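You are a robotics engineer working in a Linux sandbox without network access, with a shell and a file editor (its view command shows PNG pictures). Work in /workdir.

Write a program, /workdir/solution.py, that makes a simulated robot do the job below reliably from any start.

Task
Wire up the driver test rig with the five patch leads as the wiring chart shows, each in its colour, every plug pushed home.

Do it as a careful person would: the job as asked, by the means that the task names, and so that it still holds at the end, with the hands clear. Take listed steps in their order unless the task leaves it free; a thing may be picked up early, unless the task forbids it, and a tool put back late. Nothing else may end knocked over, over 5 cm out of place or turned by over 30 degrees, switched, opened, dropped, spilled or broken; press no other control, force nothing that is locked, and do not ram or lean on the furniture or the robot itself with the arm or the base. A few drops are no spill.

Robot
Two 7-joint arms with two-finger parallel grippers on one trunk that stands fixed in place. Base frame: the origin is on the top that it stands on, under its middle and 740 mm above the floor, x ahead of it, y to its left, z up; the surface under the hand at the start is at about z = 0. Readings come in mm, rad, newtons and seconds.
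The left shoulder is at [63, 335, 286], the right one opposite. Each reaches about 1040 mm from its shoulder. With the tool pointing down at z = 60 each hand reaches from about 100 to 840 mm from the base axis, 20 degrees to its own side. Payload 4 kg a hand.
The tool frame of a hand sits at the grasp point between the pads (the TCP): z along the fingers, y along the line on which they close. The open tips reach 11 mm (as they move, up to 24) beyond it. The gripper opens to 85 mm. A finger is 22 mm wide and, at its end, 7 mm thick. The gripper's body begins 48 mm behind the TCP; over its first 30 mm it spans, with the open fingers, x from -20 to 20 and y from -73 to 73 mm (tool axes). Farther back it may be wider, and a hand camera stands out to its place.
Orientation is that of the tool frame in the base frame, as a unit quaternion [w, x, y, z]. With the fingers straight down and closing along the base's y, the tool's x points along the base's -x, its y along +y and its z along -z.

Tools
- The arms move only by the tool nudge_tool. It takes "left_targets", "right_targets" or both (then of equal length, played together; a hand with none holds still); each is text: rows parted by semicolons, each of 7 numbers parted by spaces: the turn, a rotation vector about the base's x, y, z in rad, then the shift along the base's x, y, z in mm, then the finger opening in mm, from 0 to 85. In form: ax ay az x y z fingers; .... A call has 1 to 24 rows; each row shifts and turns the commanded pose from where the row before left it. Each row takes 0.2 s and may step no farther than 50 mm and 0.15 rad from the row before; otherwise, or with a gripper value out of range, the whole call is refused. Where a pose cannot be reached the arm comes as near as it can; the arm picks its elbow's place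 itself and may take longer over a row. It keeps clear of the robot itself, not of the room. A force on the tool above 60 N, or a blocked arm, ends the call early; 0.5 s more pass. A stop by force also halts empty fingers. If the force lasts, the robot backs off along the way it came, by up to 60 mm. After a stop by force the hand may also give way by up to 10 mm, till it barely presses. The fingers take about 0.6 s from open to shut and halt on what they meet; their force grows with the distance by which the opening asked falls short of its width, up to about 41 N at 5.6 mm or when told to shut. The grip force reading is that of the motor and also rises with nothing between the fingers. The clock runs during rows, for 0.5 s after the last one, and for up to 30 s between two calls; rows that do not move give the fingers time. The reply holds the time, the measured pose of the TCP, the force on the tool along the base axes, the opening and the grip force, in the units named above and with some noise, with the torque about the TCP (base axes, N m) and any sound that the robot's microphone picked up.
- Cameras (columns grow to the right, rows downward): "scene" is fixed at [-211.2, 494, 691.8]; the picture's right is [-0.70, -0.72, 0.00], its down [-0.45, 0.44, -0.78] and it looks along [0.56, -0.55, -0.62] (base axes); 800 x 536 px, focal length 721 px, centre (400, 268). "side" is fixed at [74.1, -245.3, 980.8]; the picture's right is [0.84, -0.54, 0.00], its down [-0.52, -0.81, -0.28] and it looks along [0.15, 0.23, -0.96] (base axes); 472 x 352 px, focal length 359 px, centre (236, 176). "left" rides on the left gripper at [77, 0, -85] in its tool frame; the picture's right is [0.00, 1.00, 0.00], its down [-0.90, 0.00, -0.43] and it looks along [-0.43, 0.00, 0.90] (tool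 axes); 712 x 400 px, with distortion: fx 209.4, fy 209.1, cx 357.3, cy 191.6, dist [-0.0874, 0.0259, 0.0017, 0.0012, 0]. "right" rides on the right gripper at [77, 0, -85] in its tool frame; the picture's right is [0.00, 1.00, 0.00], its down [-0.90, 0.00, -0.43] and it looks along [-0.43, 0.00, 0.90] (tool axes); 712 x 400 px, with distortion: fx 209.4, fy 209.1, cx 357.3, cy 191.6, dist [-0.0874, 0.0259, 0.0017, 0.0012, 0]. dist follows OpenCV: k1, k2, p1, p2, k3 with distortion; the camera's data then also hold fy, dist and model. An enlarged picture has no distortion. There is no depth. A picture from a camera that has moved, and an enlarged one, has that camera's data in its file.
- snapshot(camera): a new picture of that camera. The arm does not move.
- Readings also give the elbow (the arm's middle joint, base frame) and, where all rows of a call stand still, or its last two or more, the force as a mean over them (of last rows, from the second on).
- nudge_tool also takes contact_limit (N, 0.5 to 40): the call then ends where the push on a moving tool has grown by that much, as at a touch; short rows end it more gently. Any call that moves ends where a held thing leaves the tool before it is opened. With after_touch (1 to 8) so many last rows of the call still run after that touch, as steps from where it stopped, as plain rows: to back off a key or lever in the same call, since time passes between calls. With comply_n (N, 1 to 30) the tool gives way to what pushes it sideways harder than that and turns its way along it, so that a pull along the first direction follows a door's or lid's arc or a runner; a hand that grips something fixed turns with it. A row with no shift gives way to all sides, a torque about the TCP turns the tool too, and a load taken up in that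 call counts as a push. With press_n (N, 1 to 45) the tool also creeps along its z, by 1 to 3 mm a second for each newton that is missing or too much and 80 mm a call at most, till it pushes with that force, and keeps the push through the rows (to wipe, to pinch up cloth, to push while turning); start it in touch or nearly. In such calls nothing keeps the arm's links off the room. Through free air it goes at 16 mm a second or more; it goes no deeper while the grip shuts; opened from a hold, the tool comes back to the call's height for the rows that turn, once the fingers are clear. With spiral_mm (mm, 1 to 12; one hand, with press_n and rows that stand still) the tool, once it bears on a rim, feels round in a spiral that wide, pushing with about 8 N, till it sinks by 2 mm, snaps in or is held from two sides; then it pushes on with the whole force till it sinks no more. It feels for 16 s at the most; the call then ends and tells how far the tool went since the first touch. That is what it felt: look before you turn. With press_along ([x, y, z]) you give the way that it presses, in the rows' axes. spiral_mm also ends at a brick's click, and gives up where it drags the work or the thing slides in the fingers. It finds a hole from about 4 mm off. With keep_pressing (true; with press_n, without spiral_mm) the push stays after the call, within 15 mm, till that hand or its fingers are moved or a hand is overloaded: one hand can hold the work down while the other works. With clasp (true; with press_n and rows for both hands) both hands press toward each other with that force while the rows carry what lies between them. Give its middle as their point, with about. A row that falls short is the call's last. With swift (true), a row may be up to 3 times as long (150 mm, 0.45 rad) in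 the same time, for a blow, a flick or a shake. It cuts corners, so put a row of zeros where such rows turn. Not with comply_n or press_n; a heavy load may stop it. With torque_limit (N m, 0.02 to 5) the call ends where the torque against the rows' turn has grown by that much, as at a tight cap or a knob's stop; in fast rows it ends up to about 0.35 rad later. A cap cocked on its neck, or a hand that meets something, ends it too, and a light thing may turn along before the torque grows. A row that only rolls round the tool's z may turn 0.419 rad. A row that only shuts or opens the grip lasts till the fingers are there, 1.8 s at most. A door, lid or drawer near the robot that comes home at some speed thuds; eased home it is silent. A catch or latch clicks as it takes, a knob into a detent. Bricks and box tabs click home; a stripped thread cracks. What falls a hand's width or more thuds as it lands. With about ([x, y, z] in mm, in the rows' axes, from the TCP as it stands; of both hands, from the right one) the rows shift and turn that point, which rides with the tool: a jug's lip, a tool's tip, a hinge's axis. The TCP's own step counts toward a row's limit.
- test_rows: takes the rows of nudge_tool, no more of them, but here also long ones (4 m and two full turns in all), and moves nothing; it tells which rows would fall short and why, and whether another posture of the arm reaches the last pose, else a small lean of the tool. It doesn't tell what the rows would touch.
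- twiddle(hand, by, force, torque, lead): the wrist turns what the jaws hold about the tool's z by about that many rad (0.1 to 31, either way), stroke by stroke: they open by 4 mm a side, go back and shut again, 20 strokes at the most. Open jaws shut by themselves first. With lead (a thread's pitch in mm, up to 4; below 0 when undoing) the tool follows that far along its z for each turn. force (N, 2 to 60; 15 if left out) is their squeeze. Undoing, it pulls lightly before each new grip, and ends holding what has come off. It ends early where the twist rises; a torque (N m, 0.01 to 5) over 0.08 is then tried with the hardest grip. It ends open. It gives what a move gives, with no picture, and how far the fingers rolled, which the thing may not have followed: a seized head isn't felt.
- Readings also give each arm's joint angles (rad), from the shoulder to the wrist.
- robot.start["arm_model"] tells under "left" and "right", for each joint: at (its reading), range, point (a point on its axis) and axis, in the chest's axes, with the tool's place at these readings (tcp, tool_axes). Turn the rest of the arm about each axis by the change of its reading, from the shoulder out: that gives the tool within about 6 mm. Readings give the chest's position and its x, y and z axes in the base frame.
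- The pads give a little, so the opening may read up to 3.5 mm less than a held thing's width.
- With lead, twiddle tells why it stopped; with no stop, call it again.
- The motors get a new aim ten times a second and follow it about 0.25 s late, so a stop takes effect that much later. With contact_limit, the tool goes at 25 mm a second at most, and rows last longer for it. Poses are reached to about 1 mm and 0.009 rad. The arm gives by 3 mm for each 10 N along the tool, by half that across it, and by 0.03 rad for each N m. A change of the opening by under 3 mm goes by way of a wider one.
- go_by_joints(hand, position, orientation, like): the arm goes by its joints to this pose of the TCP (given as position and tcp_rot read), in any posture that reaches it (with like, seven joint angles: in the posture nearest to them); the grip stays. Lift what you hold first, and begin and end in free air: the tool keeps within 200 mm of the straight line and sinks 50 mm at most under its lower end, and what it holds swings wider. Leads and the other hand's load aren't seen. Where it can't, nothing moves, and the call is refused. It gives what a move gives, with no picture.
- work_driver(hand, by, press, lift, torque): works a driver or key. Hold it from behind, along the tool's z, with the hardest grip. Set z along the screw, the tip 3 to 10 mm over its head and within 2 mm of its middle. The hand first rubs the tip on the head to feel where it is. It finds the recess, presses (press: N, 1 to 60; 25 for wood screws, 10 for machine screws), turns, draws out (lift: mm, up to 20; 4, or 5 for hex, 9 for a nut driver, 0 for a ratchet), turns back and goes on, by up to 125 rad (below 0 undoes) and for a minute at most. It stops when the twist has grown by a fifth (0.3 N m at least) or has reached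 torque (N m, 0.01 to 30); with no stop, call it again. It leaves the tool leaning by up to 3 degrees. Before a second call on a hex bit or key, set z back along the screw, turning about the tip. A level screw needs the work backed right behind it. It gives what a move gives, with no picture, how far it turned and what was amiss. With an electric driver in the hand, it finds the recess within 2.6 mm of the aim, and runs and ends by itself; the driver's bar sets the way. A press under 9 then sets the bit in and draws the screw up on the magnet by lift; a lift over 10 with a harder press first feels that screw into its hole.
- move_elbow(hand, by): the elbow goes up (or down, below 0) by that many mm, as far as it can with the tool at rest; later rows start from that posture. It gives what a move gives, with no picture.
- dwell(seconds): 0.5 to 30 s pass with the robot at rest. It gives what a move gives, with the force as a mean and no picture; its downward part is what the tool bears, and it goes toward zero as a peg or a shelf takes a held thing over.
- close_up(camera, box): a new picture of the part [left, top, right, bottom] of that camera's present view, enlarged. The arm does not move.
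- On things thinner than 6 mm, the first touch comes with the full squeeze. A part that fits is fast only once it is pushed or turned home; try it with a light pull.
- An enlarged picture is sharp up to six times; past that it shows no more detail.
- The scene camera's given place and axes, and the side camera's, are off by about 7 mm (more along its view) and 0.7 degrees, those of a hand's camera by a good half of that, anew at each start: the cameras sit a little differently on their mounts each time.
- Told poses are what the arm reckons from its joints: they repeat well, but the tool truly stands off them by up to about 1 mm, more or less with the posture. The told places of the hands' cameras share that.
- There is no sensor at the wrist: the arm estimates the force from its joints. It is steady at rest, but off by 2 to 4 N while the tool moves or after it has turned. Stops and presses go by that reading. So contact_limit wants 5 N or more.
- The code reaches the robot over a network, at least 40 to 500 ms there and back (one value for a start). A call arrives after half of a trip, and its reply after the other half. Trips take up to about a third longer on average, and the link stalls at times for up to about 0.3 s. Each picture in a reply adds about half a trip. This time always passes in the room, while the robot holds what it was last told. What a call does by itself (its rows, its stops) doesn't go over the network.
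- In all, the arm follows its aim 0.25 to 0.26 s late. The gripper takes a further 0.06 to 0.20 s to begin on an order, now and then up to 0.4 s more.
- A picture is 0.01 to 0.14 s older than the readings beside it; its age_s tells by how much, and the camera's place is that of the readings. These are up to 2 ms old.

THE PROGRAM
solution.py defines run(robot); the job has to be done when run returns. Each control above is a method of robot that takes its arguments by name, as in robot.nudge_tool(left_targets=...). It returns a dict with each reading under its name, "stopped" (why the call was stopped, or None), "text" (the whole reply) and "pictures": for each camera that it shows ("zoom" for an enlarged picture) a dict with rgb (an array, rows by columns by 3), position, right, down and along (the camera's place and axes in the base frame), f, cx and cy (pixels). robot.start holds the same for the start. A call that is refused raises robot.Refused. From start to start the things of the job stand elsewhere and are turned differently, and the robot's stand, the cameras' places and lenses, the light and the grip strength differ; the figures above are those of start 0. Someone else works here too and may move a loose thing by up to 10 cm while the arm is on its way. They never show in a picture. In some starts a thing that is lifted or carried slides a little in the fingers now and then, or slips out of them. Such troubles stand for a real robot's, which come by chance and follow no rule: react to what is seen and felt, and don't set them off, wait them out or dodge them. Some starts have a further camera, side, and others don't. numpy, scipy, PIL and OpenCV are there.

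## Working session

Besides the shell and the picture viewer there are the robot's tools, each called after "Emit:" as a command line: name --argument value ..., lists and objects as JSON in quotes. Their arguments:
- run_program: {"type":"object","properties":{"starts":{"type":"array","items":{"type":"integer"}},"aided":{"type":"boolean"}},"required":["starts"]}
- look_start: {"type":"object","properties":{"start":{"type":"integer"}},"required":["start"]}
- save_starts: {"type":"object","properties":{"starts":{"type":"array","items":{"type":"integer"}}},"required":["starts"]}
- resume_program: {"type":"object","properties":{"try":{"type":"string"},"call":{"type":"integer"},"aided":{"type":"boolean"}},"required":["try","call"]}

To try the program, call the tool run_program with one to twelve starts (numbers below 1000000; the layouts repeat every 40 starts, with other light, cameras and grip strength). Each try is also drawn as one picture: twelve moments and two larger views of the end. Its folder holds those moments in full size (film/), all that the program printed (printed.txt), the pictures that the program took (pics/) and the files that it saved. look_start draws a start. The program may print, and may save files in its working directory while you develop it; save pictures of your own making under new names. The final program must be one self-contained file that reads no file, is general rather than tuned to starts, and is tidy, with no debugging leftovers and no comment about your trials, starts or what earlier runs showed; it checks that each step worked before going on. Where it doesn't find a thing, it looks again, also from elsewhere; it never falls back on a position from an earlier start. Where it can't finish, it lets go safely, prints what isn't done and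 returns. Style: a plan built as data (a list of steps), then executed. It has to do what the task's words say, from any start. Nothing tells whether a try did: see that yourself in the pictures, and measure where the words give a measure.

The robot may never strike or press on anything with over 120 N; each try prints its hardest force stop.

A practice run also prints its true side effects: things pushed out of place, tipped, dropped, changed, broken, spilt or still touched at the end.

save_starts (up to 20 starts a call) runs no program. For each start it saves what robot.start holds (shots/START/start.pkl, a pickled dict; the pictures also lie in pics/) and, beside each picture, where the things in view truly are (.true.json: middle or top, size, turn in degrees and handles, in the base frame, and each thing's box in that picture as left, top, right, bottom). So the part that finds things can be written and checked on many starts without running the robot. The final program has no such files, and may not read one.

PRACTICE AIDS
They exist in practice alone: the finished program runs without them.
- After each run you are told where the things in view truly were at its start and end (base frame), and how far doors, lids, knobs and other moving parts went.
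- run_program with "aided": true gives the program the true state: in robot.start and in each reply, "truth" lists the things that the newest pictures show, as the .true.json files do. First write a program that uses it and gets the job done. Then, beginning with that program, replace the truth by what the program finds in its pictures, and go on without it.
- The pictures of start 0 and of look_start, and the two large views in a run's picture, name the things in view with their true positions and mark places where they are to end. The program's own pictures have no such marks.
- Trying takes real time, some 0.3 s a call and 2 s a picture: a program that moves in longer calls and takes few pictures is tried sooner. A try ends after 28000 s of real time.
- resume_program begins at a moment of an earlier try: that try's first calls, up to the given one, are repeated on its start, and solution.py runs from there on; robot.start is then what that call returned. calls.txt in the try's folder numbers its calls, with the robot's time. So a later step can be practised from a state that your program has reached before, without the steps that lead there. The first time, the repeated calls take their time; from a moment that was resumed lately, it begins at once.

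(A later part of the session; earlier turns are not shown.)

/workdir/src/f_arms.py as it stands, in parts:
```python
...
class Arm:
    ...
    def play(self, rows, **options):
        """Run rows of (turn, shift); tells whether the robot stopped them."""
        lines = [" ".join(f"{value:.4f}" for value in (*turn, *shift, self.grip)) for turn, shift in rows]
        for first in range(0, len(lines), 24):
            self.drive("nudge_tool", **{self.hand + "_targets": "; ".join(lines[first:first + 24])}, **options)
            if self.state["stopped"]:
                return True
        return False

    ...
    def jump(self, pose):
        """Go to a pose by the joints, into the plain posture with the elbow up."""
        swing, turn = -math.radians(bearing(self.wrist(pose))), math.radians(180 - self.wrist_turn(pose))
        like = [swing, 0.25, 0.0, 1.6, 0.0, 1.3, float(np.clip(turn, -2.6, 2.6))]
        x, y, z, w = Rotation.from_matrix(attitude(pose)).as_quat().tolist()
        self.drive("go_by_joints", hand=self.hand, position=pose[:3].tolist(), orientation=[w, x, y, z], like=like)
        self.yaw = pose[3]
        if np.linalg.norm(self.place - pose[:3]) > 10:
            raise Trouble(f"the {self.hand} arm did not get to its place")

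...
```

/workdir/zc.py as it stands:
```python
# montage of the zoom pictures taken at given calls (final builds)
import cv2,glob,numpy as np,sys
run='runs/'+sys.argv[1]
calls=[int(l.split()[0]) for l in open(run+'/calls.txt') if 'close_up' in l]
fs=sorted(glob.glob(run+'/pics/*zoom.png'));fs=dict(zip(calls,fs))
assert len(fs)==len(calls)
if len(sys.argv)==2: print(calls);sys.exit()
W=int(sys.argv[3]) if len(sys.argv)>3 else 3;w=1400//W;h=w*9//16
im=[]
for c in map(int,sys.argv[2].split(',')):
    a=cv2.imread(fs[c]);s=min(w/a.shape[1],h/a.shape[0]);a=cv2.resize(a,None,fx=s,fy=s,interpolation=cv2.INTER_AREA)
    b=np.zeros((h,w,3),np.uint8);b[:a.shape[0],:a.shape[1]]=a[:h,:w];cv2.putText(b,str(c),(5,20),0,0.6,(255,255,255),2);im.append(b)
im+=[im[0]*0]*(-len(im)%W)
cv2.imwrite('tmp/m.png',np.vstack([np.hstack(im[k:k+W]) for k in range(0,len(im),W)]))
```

```bash
cd /workdir && grep -n "stopped on its way\|not where it was seen\|shifted in the fingers" -B12 -A3 solution.py | head -150
```

```text
658-        wrist = self.wrist(path)
659-        radius = distance(wrist, np.zeros(2))
660-        lack = np.maximum(275.0, self.least_radius(wrist[:, 2]) + 5) - radius
661-        lack -= np.linspace(max(lack[0], 0), max(lack[-1], 0), len(path))
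662-        path[:, :2] += wrist[:, :2] * (np.maximum(lack, 0) / radius)[:, None]
663-        rows = []
664-        for before, after in zip(path, path[1:]):
665-            turn = Rotation.from_matrix(attitude(after) @ attitude(before).T).as_rotvec()
666-            parts = math.ceil(max(np.linalg.norm(turn) / 0.145, np.linalg.norm((after - before)[:3]) / 49.0, 1))
667-            rows += [(turn / parts, (after - before)[:3] / parts)] * parts
668-        self.grip = self.grip if grip is None else grip
669-        if self.play(rows + [(np.zeros(3), np.zeros(3))] * settle, **options):
670:            raise Trouble("the arm was stopped on its way")
671-        miss = self.pose - path[-1]
672-        if np.linalg.norm(miss[:3]) > 8 or np.abs(miss[3:]).max() > 4:
673-            raise Trouble("the arm fell short of its pose")
--
1099-
1100-    def pick_up(self, grasp):
1101-        """Look at the piece from close by and grip it where it then lies."""
1102-        arm, seen = self.arm, grasp.piece
1103-        hover = drawn_back(grasp.pose)
1104-        hover = self.room.first_allowed(np.array([shifted(hover, 25 * heading(hover[3])), hover]))[0]
1105-        arm.move(shifted(hover, 55 * UP), hover, settle=3)
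1106-        top = TopView([arm.look((200, 50, 514, 226))], seen.place - 100, seen.place + 100, 0.5, self.room.on_bench)
1107-        pieces, period = (top.plugs(seen.colour), 360) if seen.kind == "plug" else (top.cables(seen.colour), 180)
1108-        near = [piece for piece in pieces
1109-                if distance(piece.place, seen.place) < 15 and (piece.yaw - seen.yaw + 20) % period < 40]
1110-        if not near:
1111:            raise Trouble(f"the {seen.kind} is not where it was seen")
1112-        piece = min(near, key=lambda piece: distance(piece.place, seen.place))
1113-        grasp = min(self.room.grasps(piece), key=lambda new: np.abs(new.pose - grasp.pose)[3:].sum(), default=None)
1114-        if grasp is None or abs(grasp.pose[3] - hover[3]) > 30:
--
1222-
1223-    def check_hold(self, index, hold):
1224-        """See how the plug sits in the fingers now. One that stays askew is better gripped anew, if that may help."""
1225-        arm = self.arm
1226-        if not self.holds_plug():
1227-            raise Trouble("the plug has slipped out of the fingers")
1228-        view = arm.look(arm.box_round(arm.place + np.array([(42, 0, 22), (-52, 0, 22), (-40, 0, 5)]) @ arm.tool.T))
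1229-        seen = see_hold(view, hold) or hold
1230-        sunk = (hold.tip - seen.pitched(0.0).tip) @ hold.axes[2]
1231-        if self.room.aim_pose(seen.levelled(), index) is not None:
1232-            seen = seen.levelled()
1233-        if (abs(seen.pitch) > 13 or sunk > 3.6) and len(self.tried) < 3:
1234:            raise Trouble("the plug has shifted in the fingers")
1235-        return seen
1236-
1237-    def enter(self, index, hold, rise):
```

```bash
cd /workdir && python3 zc.py 031_start789031 171,173,174,176,196,197,211,215,218,222,225,229,232,236,239,253 4
```

```text
(no output)
```

View /workdir/tmp/m.png

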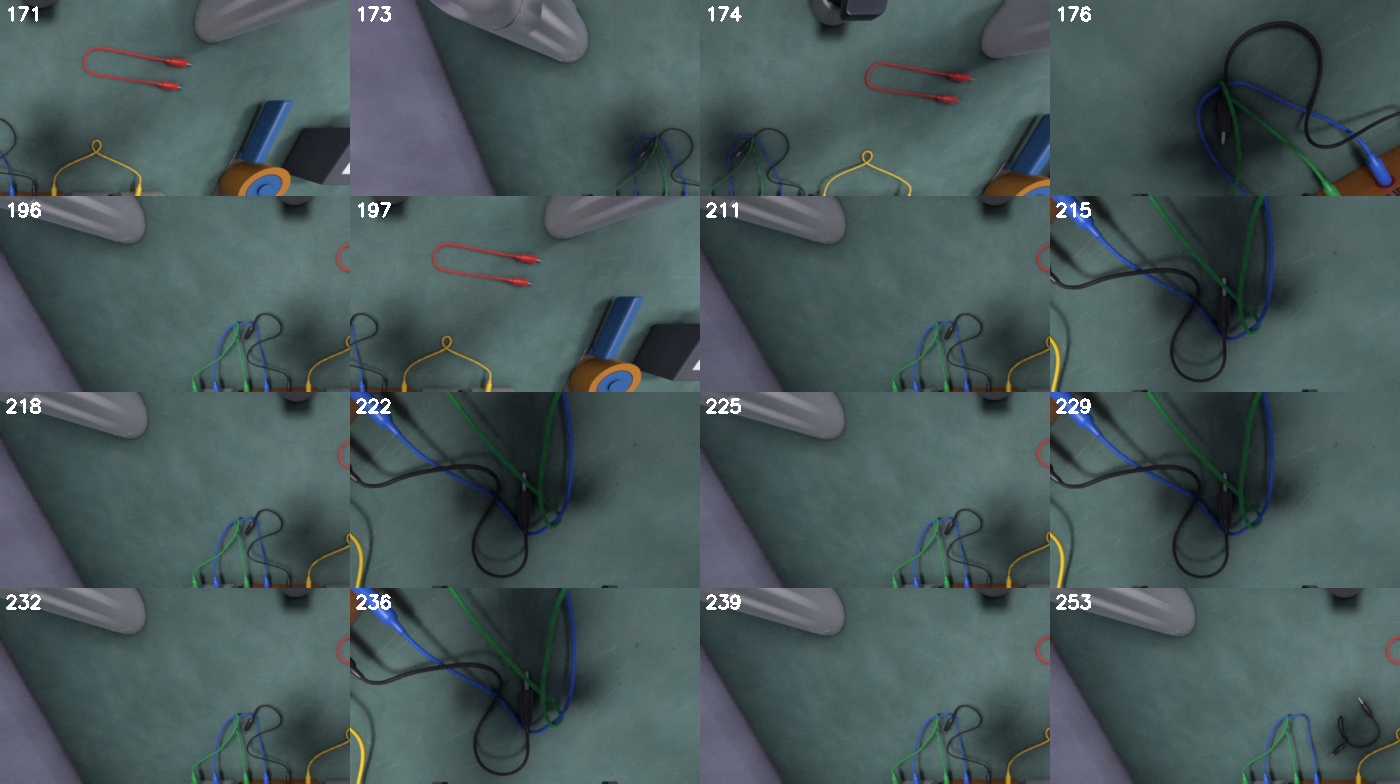

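```bash
cd /workdir && for r in 031_start181578 031_start128132; do echo $r; python3 zc.py $r; done; awk '{print $1,$2,$4}' runs/031_start181578/calls.txt | tr '\n' ';' | sed 's/nudge_tool/n/g; s/close_up/C/g; s/go_by_joints/J/g' | cut -c1-3000
```

```text
031_start181578
[3, 4, 6, 8, 9, 11, 12, 14, 15, 17, 19, 20, 22, 29, 40, 41, 43, 50, 61, 62, 64, 71, 84, 85, 87, 94, 105, 106, 109, 123, 124, 126, 140, 141, 143, 150, 163, 164, 166, 173, 184, 185, 187, 199, 200, 202, 214, 215, 217, 224, 235, 236, 238, 245, 257, 258, 260, 272, 273, 275, 282, 293, 294, 296, 303, 316, 317, 333, 334, 347, 348, 361, 362, 375, 376]
031_start128132
[3, 4, 6, 8, 9, 11, 12, 14, 15, 17, 19, 20, 22, 30, 42, 43, 46, 54, 65, 66, 68, 76, 88, 89, 92, 106, 107, 121, 122, 124, 131, 140, 141, 143, 150, 162, 163, 165, 178, 179, 181, 189, 200, 201, 203, 210, 221, 222, 225, 241, 242, 244, 251, 263, 264, 266, 279, 280, 282, 289, 303, 304, 306, 313, 324, 325, 327, 334, 346, 347, 360, 361, 376, 377]
1 7.6 J;2 10.5 J;3 10.7 C;4 10.9 C;5 13.0 n;6 13.1 C;7 15.4 n;8 15.5 C;9 15.7 C;10 17.8 n;11 17.9 C;12 18.1 C;13 20.4 n;14 20.5 C;15 20.7 C;16 23.1 n;17 23.2 C;18 30.7 n;19 30.8 C;20 31.0 C;21 36.3 n;22 36.4 C;23 38.6 n;24 40.3 n;25 41.9 n;26 43.3 n;27 59.8 n;28 77.0 n;29 77.1 C;30 80.2 n;31 81.8 n;32 83.9 n;33 85.3 n;34 86.9 n;35 88.4 n;36 89.4 n;37 90.6 n;38 92.4 n;39 106.5 n;40 106.6 C;41 106.8 C;42 112.0 n;43 112.1 C;44 114.3 n;45 115.9 n;46 117.5 n;47 118.8 n;48 122.8 n;49 129.3 n;50 129.4 C;51 132.1 n;52 133.7 n;53 136.0 n;54 137.2 n;55 138.8 n;56 140.2 n;57 141.3 n;58 142.5 n;59 144.1 n;60 155.0 n;61 155.1 C;62 155.3 C;63 161.0 n;64 161.1 C;65 163.4 n;66 165.0 n;67 166.6 n;68 168.1 n;69 186.8 n;70 204.4 n;71 204.5 C;72 207.8 n;73 209.4 n;74 210.8 n;75 211.6 n;76 213.7 n;77 215.1 n;78 216.7 n;79 218.1 n;80 219.2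 n;81 220.4 n;82 222.2 n;83 231.1 n;84 231.2 C;85 231.4 C;86 236.8 n;87 236.9 C;88 239.1 n;89 240.7 n;90 242.1 n;91 243.6 n;92 247.6 n;93 254.8 n;94 254.9 C;95 257.8 n;96 259.4 n;97 261.4 n;98 262.7 n;99 264.3 n;100 266.1 n;101 267.2 n;102 268.4 n;103 270.2 n;104 283.3 n;105 283.4 C;106 283.6 C;107 290.2 n;108 294.0 n;109 294.1 C;110 296.3 n;111 297.9 n;112 299.3 n;113 312.7 n;114 320.9 n;115 332.3 n;116 341.1 n;117 342.8 n;118 343.8 n;119 345.0 n;120 346.8 n;121 354.3 n;122 357.8 n;123 357.9 C;124 358.1 C;125 362.2 n;126 362.4 C;127 364.5 n;128 366.1 n;129 367.5 n;130 368.9 n;131 373.1 n;132 374.5 n;133 376.7 n;134 379.8 n;135 381.2 n;136 382.0 n;137 383.2 n;138 385.1 n;139 397.5 n;140 397.6 C;141 397.9 C;142 401.7 n;143 401.8 C;144 404.0 n;145 405.6 n;146 407.3 n;147 408.7 n;148 427.4 n;149 443.5 n;150 443.6 C;151 446.6 n;152 448.2 n;153 450.6 n;154 452.1 n;155 453.6 n;156 454.9 n;157 456.9 n;158 457.9 n;159 459.1 n;160 461.0 n;161 473.9 n;162 476.4 J;163 476.5 C;164 476.7 C;165 482.2 n;166 482.4 C;167 484.6 n;168 486.1 n;169 487.6 n;170 489.0 n;171 493.0 n;172 499.7 n;173 499.8 C;174 502.7 n;175 504.3 n;176 506.5 n;177 507.8 n;178 509.4 n;179 511.2 n;180 512.3 n;181 513.5 n;182 515.3 n;183 525.2 n;184 525.3 C;185 525.5 C;186 530.9 n;187 531.0 C;188 533.1 n;189 534.8 n;190 536.2 n;191 537.6 n;192 559.0 n;193 578.9 n;194 580.5 n;195 581.6 n;196 582.8 n;197 584.6 n;198 597.4 n;199 597.5 C;200 597.6 C;201 603.0 n;202 603.1 C;203 605.3 n;204 607.0 n;205 609.0 n;206 610.4 n;207 631.7 n;208 650.3 n;209 651.7 n;210 652.8 n;211 654.1 n;212 655.9 n;213 667.1 n;214 667.2 C;215 667.4 C;216 671.7 n;217 671.8 C;218 674.0 n;219 675.6 n;220 677.3 n;221 678.7 n;222 697.6 n;223 713.5 n;224 713.6 C;225 716.5 n;226 718.2 n;227 720.4 n;228 721.6 n;229 723.2 n;230 724.9 n;231 726.0 n;232 727.2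 n;233 729.0 n;234 738.2 n;235 738.3 C;236 738.5 C;237 743.6 n;238 743.8 C;239 745.9 n;240 747.5 n;241 749.0 n;242 750.4 n;243 754.4 n;244 762.9 n;245 763.0 C;246 766.1 n;247 767.8 n;248 770.0 n;249 771.3 n;250 773.0 n;251 774.2 n;252 776.0 n;253 777.0 n;254 778.2 n;255 780.1 n;256 789.8 n;257 789.9 C;258 790.1 C;259 796.1 n;260 796.2 C;261 798.2 n;262 799.8 n;263
```

View /workdir/runs/031_start789031/film.png

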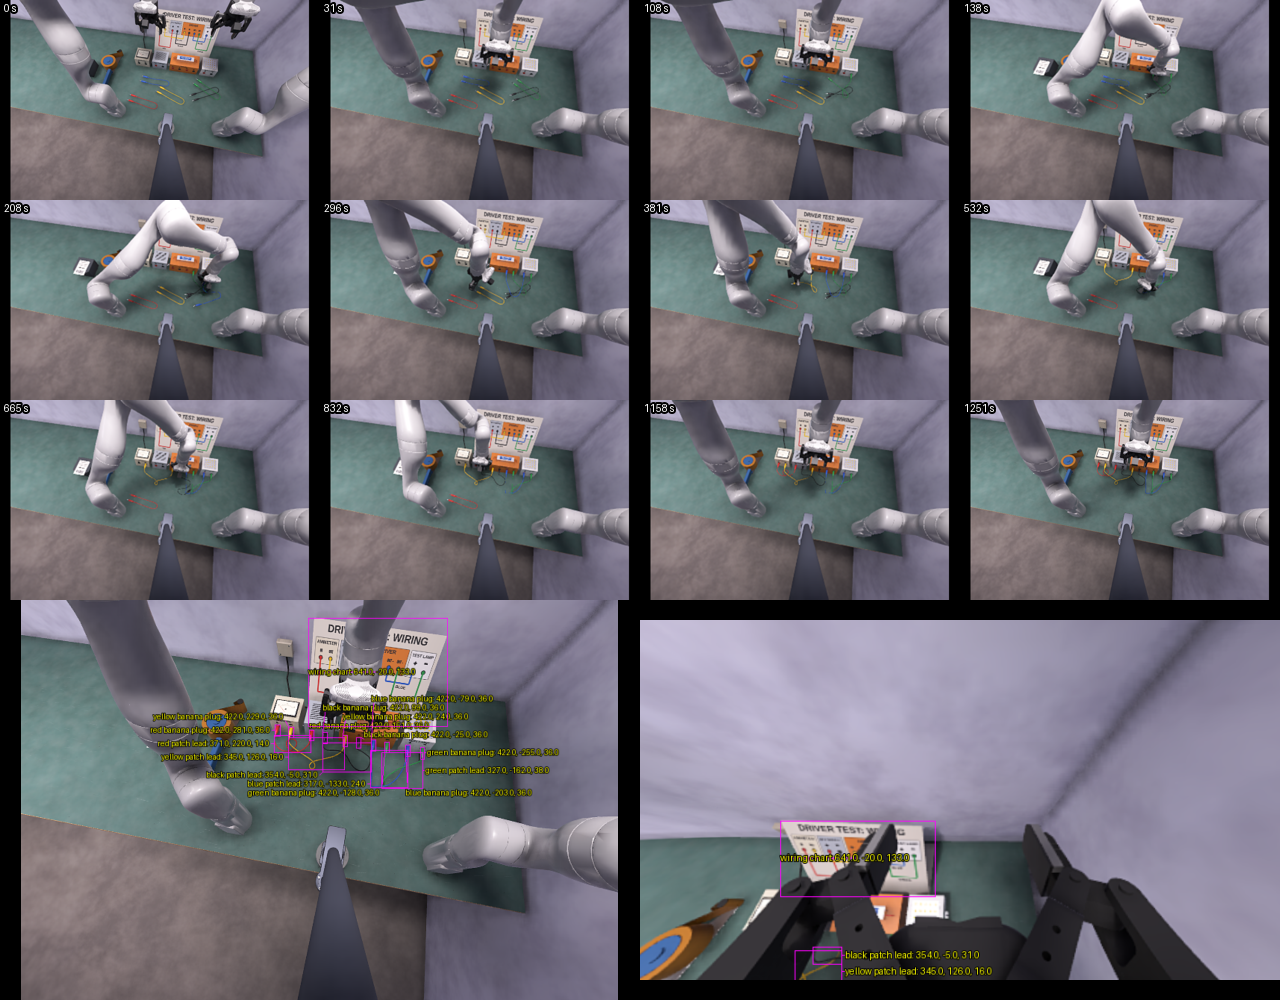

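```bash
cd /workdir && python3 zc.py 031_start181578 105,106,109,123,124,126,140,143 4 && cp tmp/m.png tmp/m1.png && python3 zc.py 031_start128132 88,92,106,107,121,124,131,143 4 && cp tmp/m.png tmp/m2.png && python3 -c "
import cv2,numpy as np
cv2.imwrite('tmp/m.png',np.vstack([cv2.imread('tmp/m1.png'),cv2.imread('tmp/m2.png')]))"; awk '$1>=88 && $1<=143 {print $1,$2,$4}' runs/031_start128132/calls.txt | tr '\n' ';' | sed 's/nudge_tool/n/g; s/close_up/C/g; s/go_by_joints/J/g'
```

```text
88 257.8 C;89 258.1 C;90 264.6 n;91 265.5 n;92 265.7 C;93 268.0 n;94 269.7 n;95 271.7 n;96 273.2 n;97 277.4 n;98 285.0 n;99 286.5 n;100 292.3 n;101 293.8 n;102 294.7 n;103 296.0 n;104 297.9 n;105 308.4 n;106 308.6 C;107 308.9 C;108 312.3 n;109 315.4 n;110 317.1 n;111 318.6 n;112 320.7 n;113 322.2 n;114 324.3 n;115 325.6 n;116 327.1 n;117 328.2 n;118 329.5 n;119 331.2 n;120 344.5 n;121 344.7 C;122 345.0 C;123 349.1 n;124 349.4 C;125 351.7 n;126 353.4 n;127 355.1 n;128 356.4 n;129 360.6 n;130 365.0 n;131 365.2 C;132 367.4 n;133 371.9 n;134 378.3 n;135 380.2 n;136 381.1 n;137 382.4 n;138 384.3 n;139 393.6 n;140 393.8 C;141 394.1 C;142 398.5 n;143 398.8 C;
```

View /workdir/tmp/m.png

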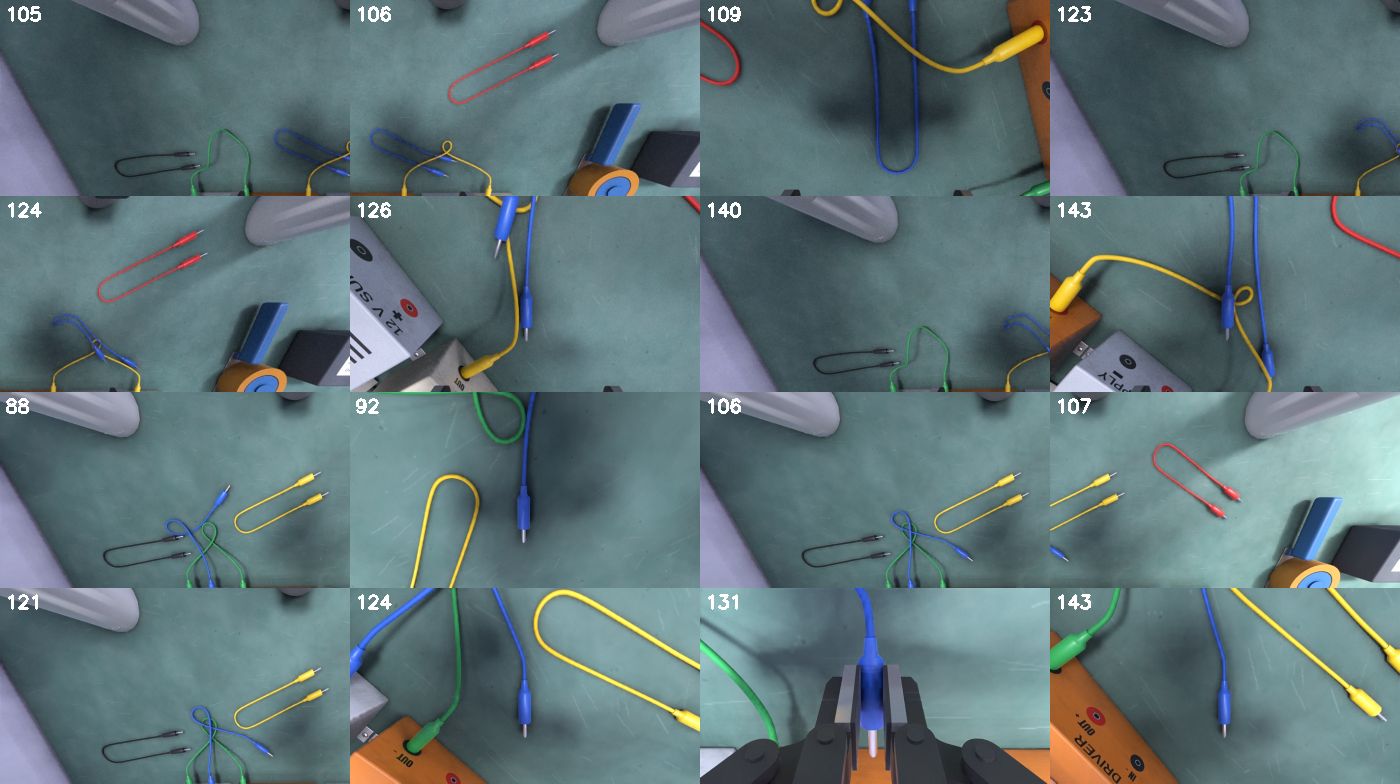

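```bash
cd /workdir && md5sum solution.py runs/027_*/solution.py runs/031_*/solution.py | awk '{print $1}' | sort | uniq -c; grep -n -i -E "open\(|pickle|imread|imwrite|np\.load|np\.save|truth|DBG|debug|trial|practice|earlier run|start [0-9]" solution.py; grep -n "^import\|^from" solution.py; sed -n 1,22p solution.py; tail -45 solution.py; for d in runs/027_* runs/031_*; do echo "$(basename $d): $(tr '\n' ' ' < $d/printed.txt | cut -c1-330)"; done
```

```text
     25 69496a787be61a8b331df8ef34fa0d9d
8:import itertools
9:import math
10:from dataclasses import dataclass
12:import cv2
13:import numpy as np
14:from scipy import ndimage, optimize
15:from scipy.spatial.transform import Rotation
"""Wire up the driver test rig: five patch leads, ten plugs, as the wiring chart shows.

Units are mm and degrees, in the base frame. The left arm does the work; the right one is raised
out of its way. A pose is (x, y, z, yaw, tilt, roll): the fingers point down, a held plug's pin
points along the heading yaw, and the fingertips lean forward by tilt and to the left by roll.
Yaw is not wrapped, so it also tells which way round the wrist has turned.
"""
import itertools
import math
from dataclasses import dataclass

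import cv2
import numpy as np
from scipy import ndimage, optimize
from scipy.spatial.transform import Rotation


# ---------------------------------------------------------------- geometry and pictures

UP = np.array([0.0, 0.0, 1.0])
FINGERS_DOWN = np.diag([-1.0, 1.0, -1.0])



@dataclass
class Step:
    name: str
    action: object
    arguments: tuple = ()
    remedy: tuple = ()    # steps that let the plan go on after this one has failed


LETTING_GO = Step("letting go", Job.withdraw)
LOOKING = Step("looking for the leads", Job.overview)


def survey_plan():
    return [Step("raising the right arm", Job.raise_idle_arm),
            Step("finding the rig", Job.find_rig),
            Step("measuring the sockets", Job.measure_sockets),
            Step("reading the chart", Job.read_wiring),
            LOOKING,
            Step("choosing their order", Job.choose_order)]


def wiring_plan(order):
    return [Step(f"wiring the {colour} lead", Job.wire, (colour,), (LETTING_GO, LOOKING)) for colour in ROUNDS * order]


def execute(job, plan):
    """Run the steps in their order; tells whether the plan came to its end."""
    for step in plan:
        try:
            step.action(job, *step.arguments)
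        except Exception as error:
            print(f"Stopped while {step.name}: {error}.")
            if not (step.remedy and execute(job, step.remedy)):
                return False
    return True


def run(robot):
    job = Job(robot)
    if not (execute(job, survey_plan()) and execute(job, wiring_plan(job.order))):
        execute(job, [LETTING_GO])
    missing = [colour for colour in COLOURS if not job.wired(colour)]
    print(f"Not wired: {', '.join(missing)}." if missing else "All five leads are wired.")
027_start103587: The red lead: the arm was stopped on its way. All five leads are wired. 
027_start140693: All five leads are wired. 
027_start236651: All five leads are wired. 
027_start378483: The red lead: the arm was stopped on its way. All five leads are wired. 
027_start434141: The red lead: the arm was stopped on its way. The red lead: the arm was stopped on its way. All five leads are wired. 
027_start486994: The green lead: the plug has slipped out of the fingers. All five leads are wired. 
027_start570589: All five leads are wired. 
027_start650585: The black lead: the plug is not where it was seen. All five leads are wired. 
027_start701568: All five leads are wired. 
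027_start854734: All five leads are wired. 
027_start921557: All five leads are wired. 
027_start946593: All five leads are wired. 
031_start128132: The blue lead: the arm was stopped on its way. The blue lead: the plug has shifted in the fingers. All five leads are wired. 
031_start181578: The blue lead: the arm was stopped on its way. All five leads are wired. 
031_start214228: All five leads are wired. 
031_start256423: All five leads are wired. 
031_start265946: All five leads are wired. 
031_start496744: All five leads are wired. 
031_start789031: The black lead: the arm was stopped on its way. The black lead: the plug is not where it was seen. The black lead: the plug is not where it was seen. The black lead: the plug is not where it was seen. The black lead: the plug is not where it was seen. All five leads are wired. 
031_start849855: All five leads are wired. 
031_start851099: All five leads are wired. 
031_start875245: All five leads are wired. 
031_start895522: All five leads are wired. 
031_start999350: All five leads are wired. 
```

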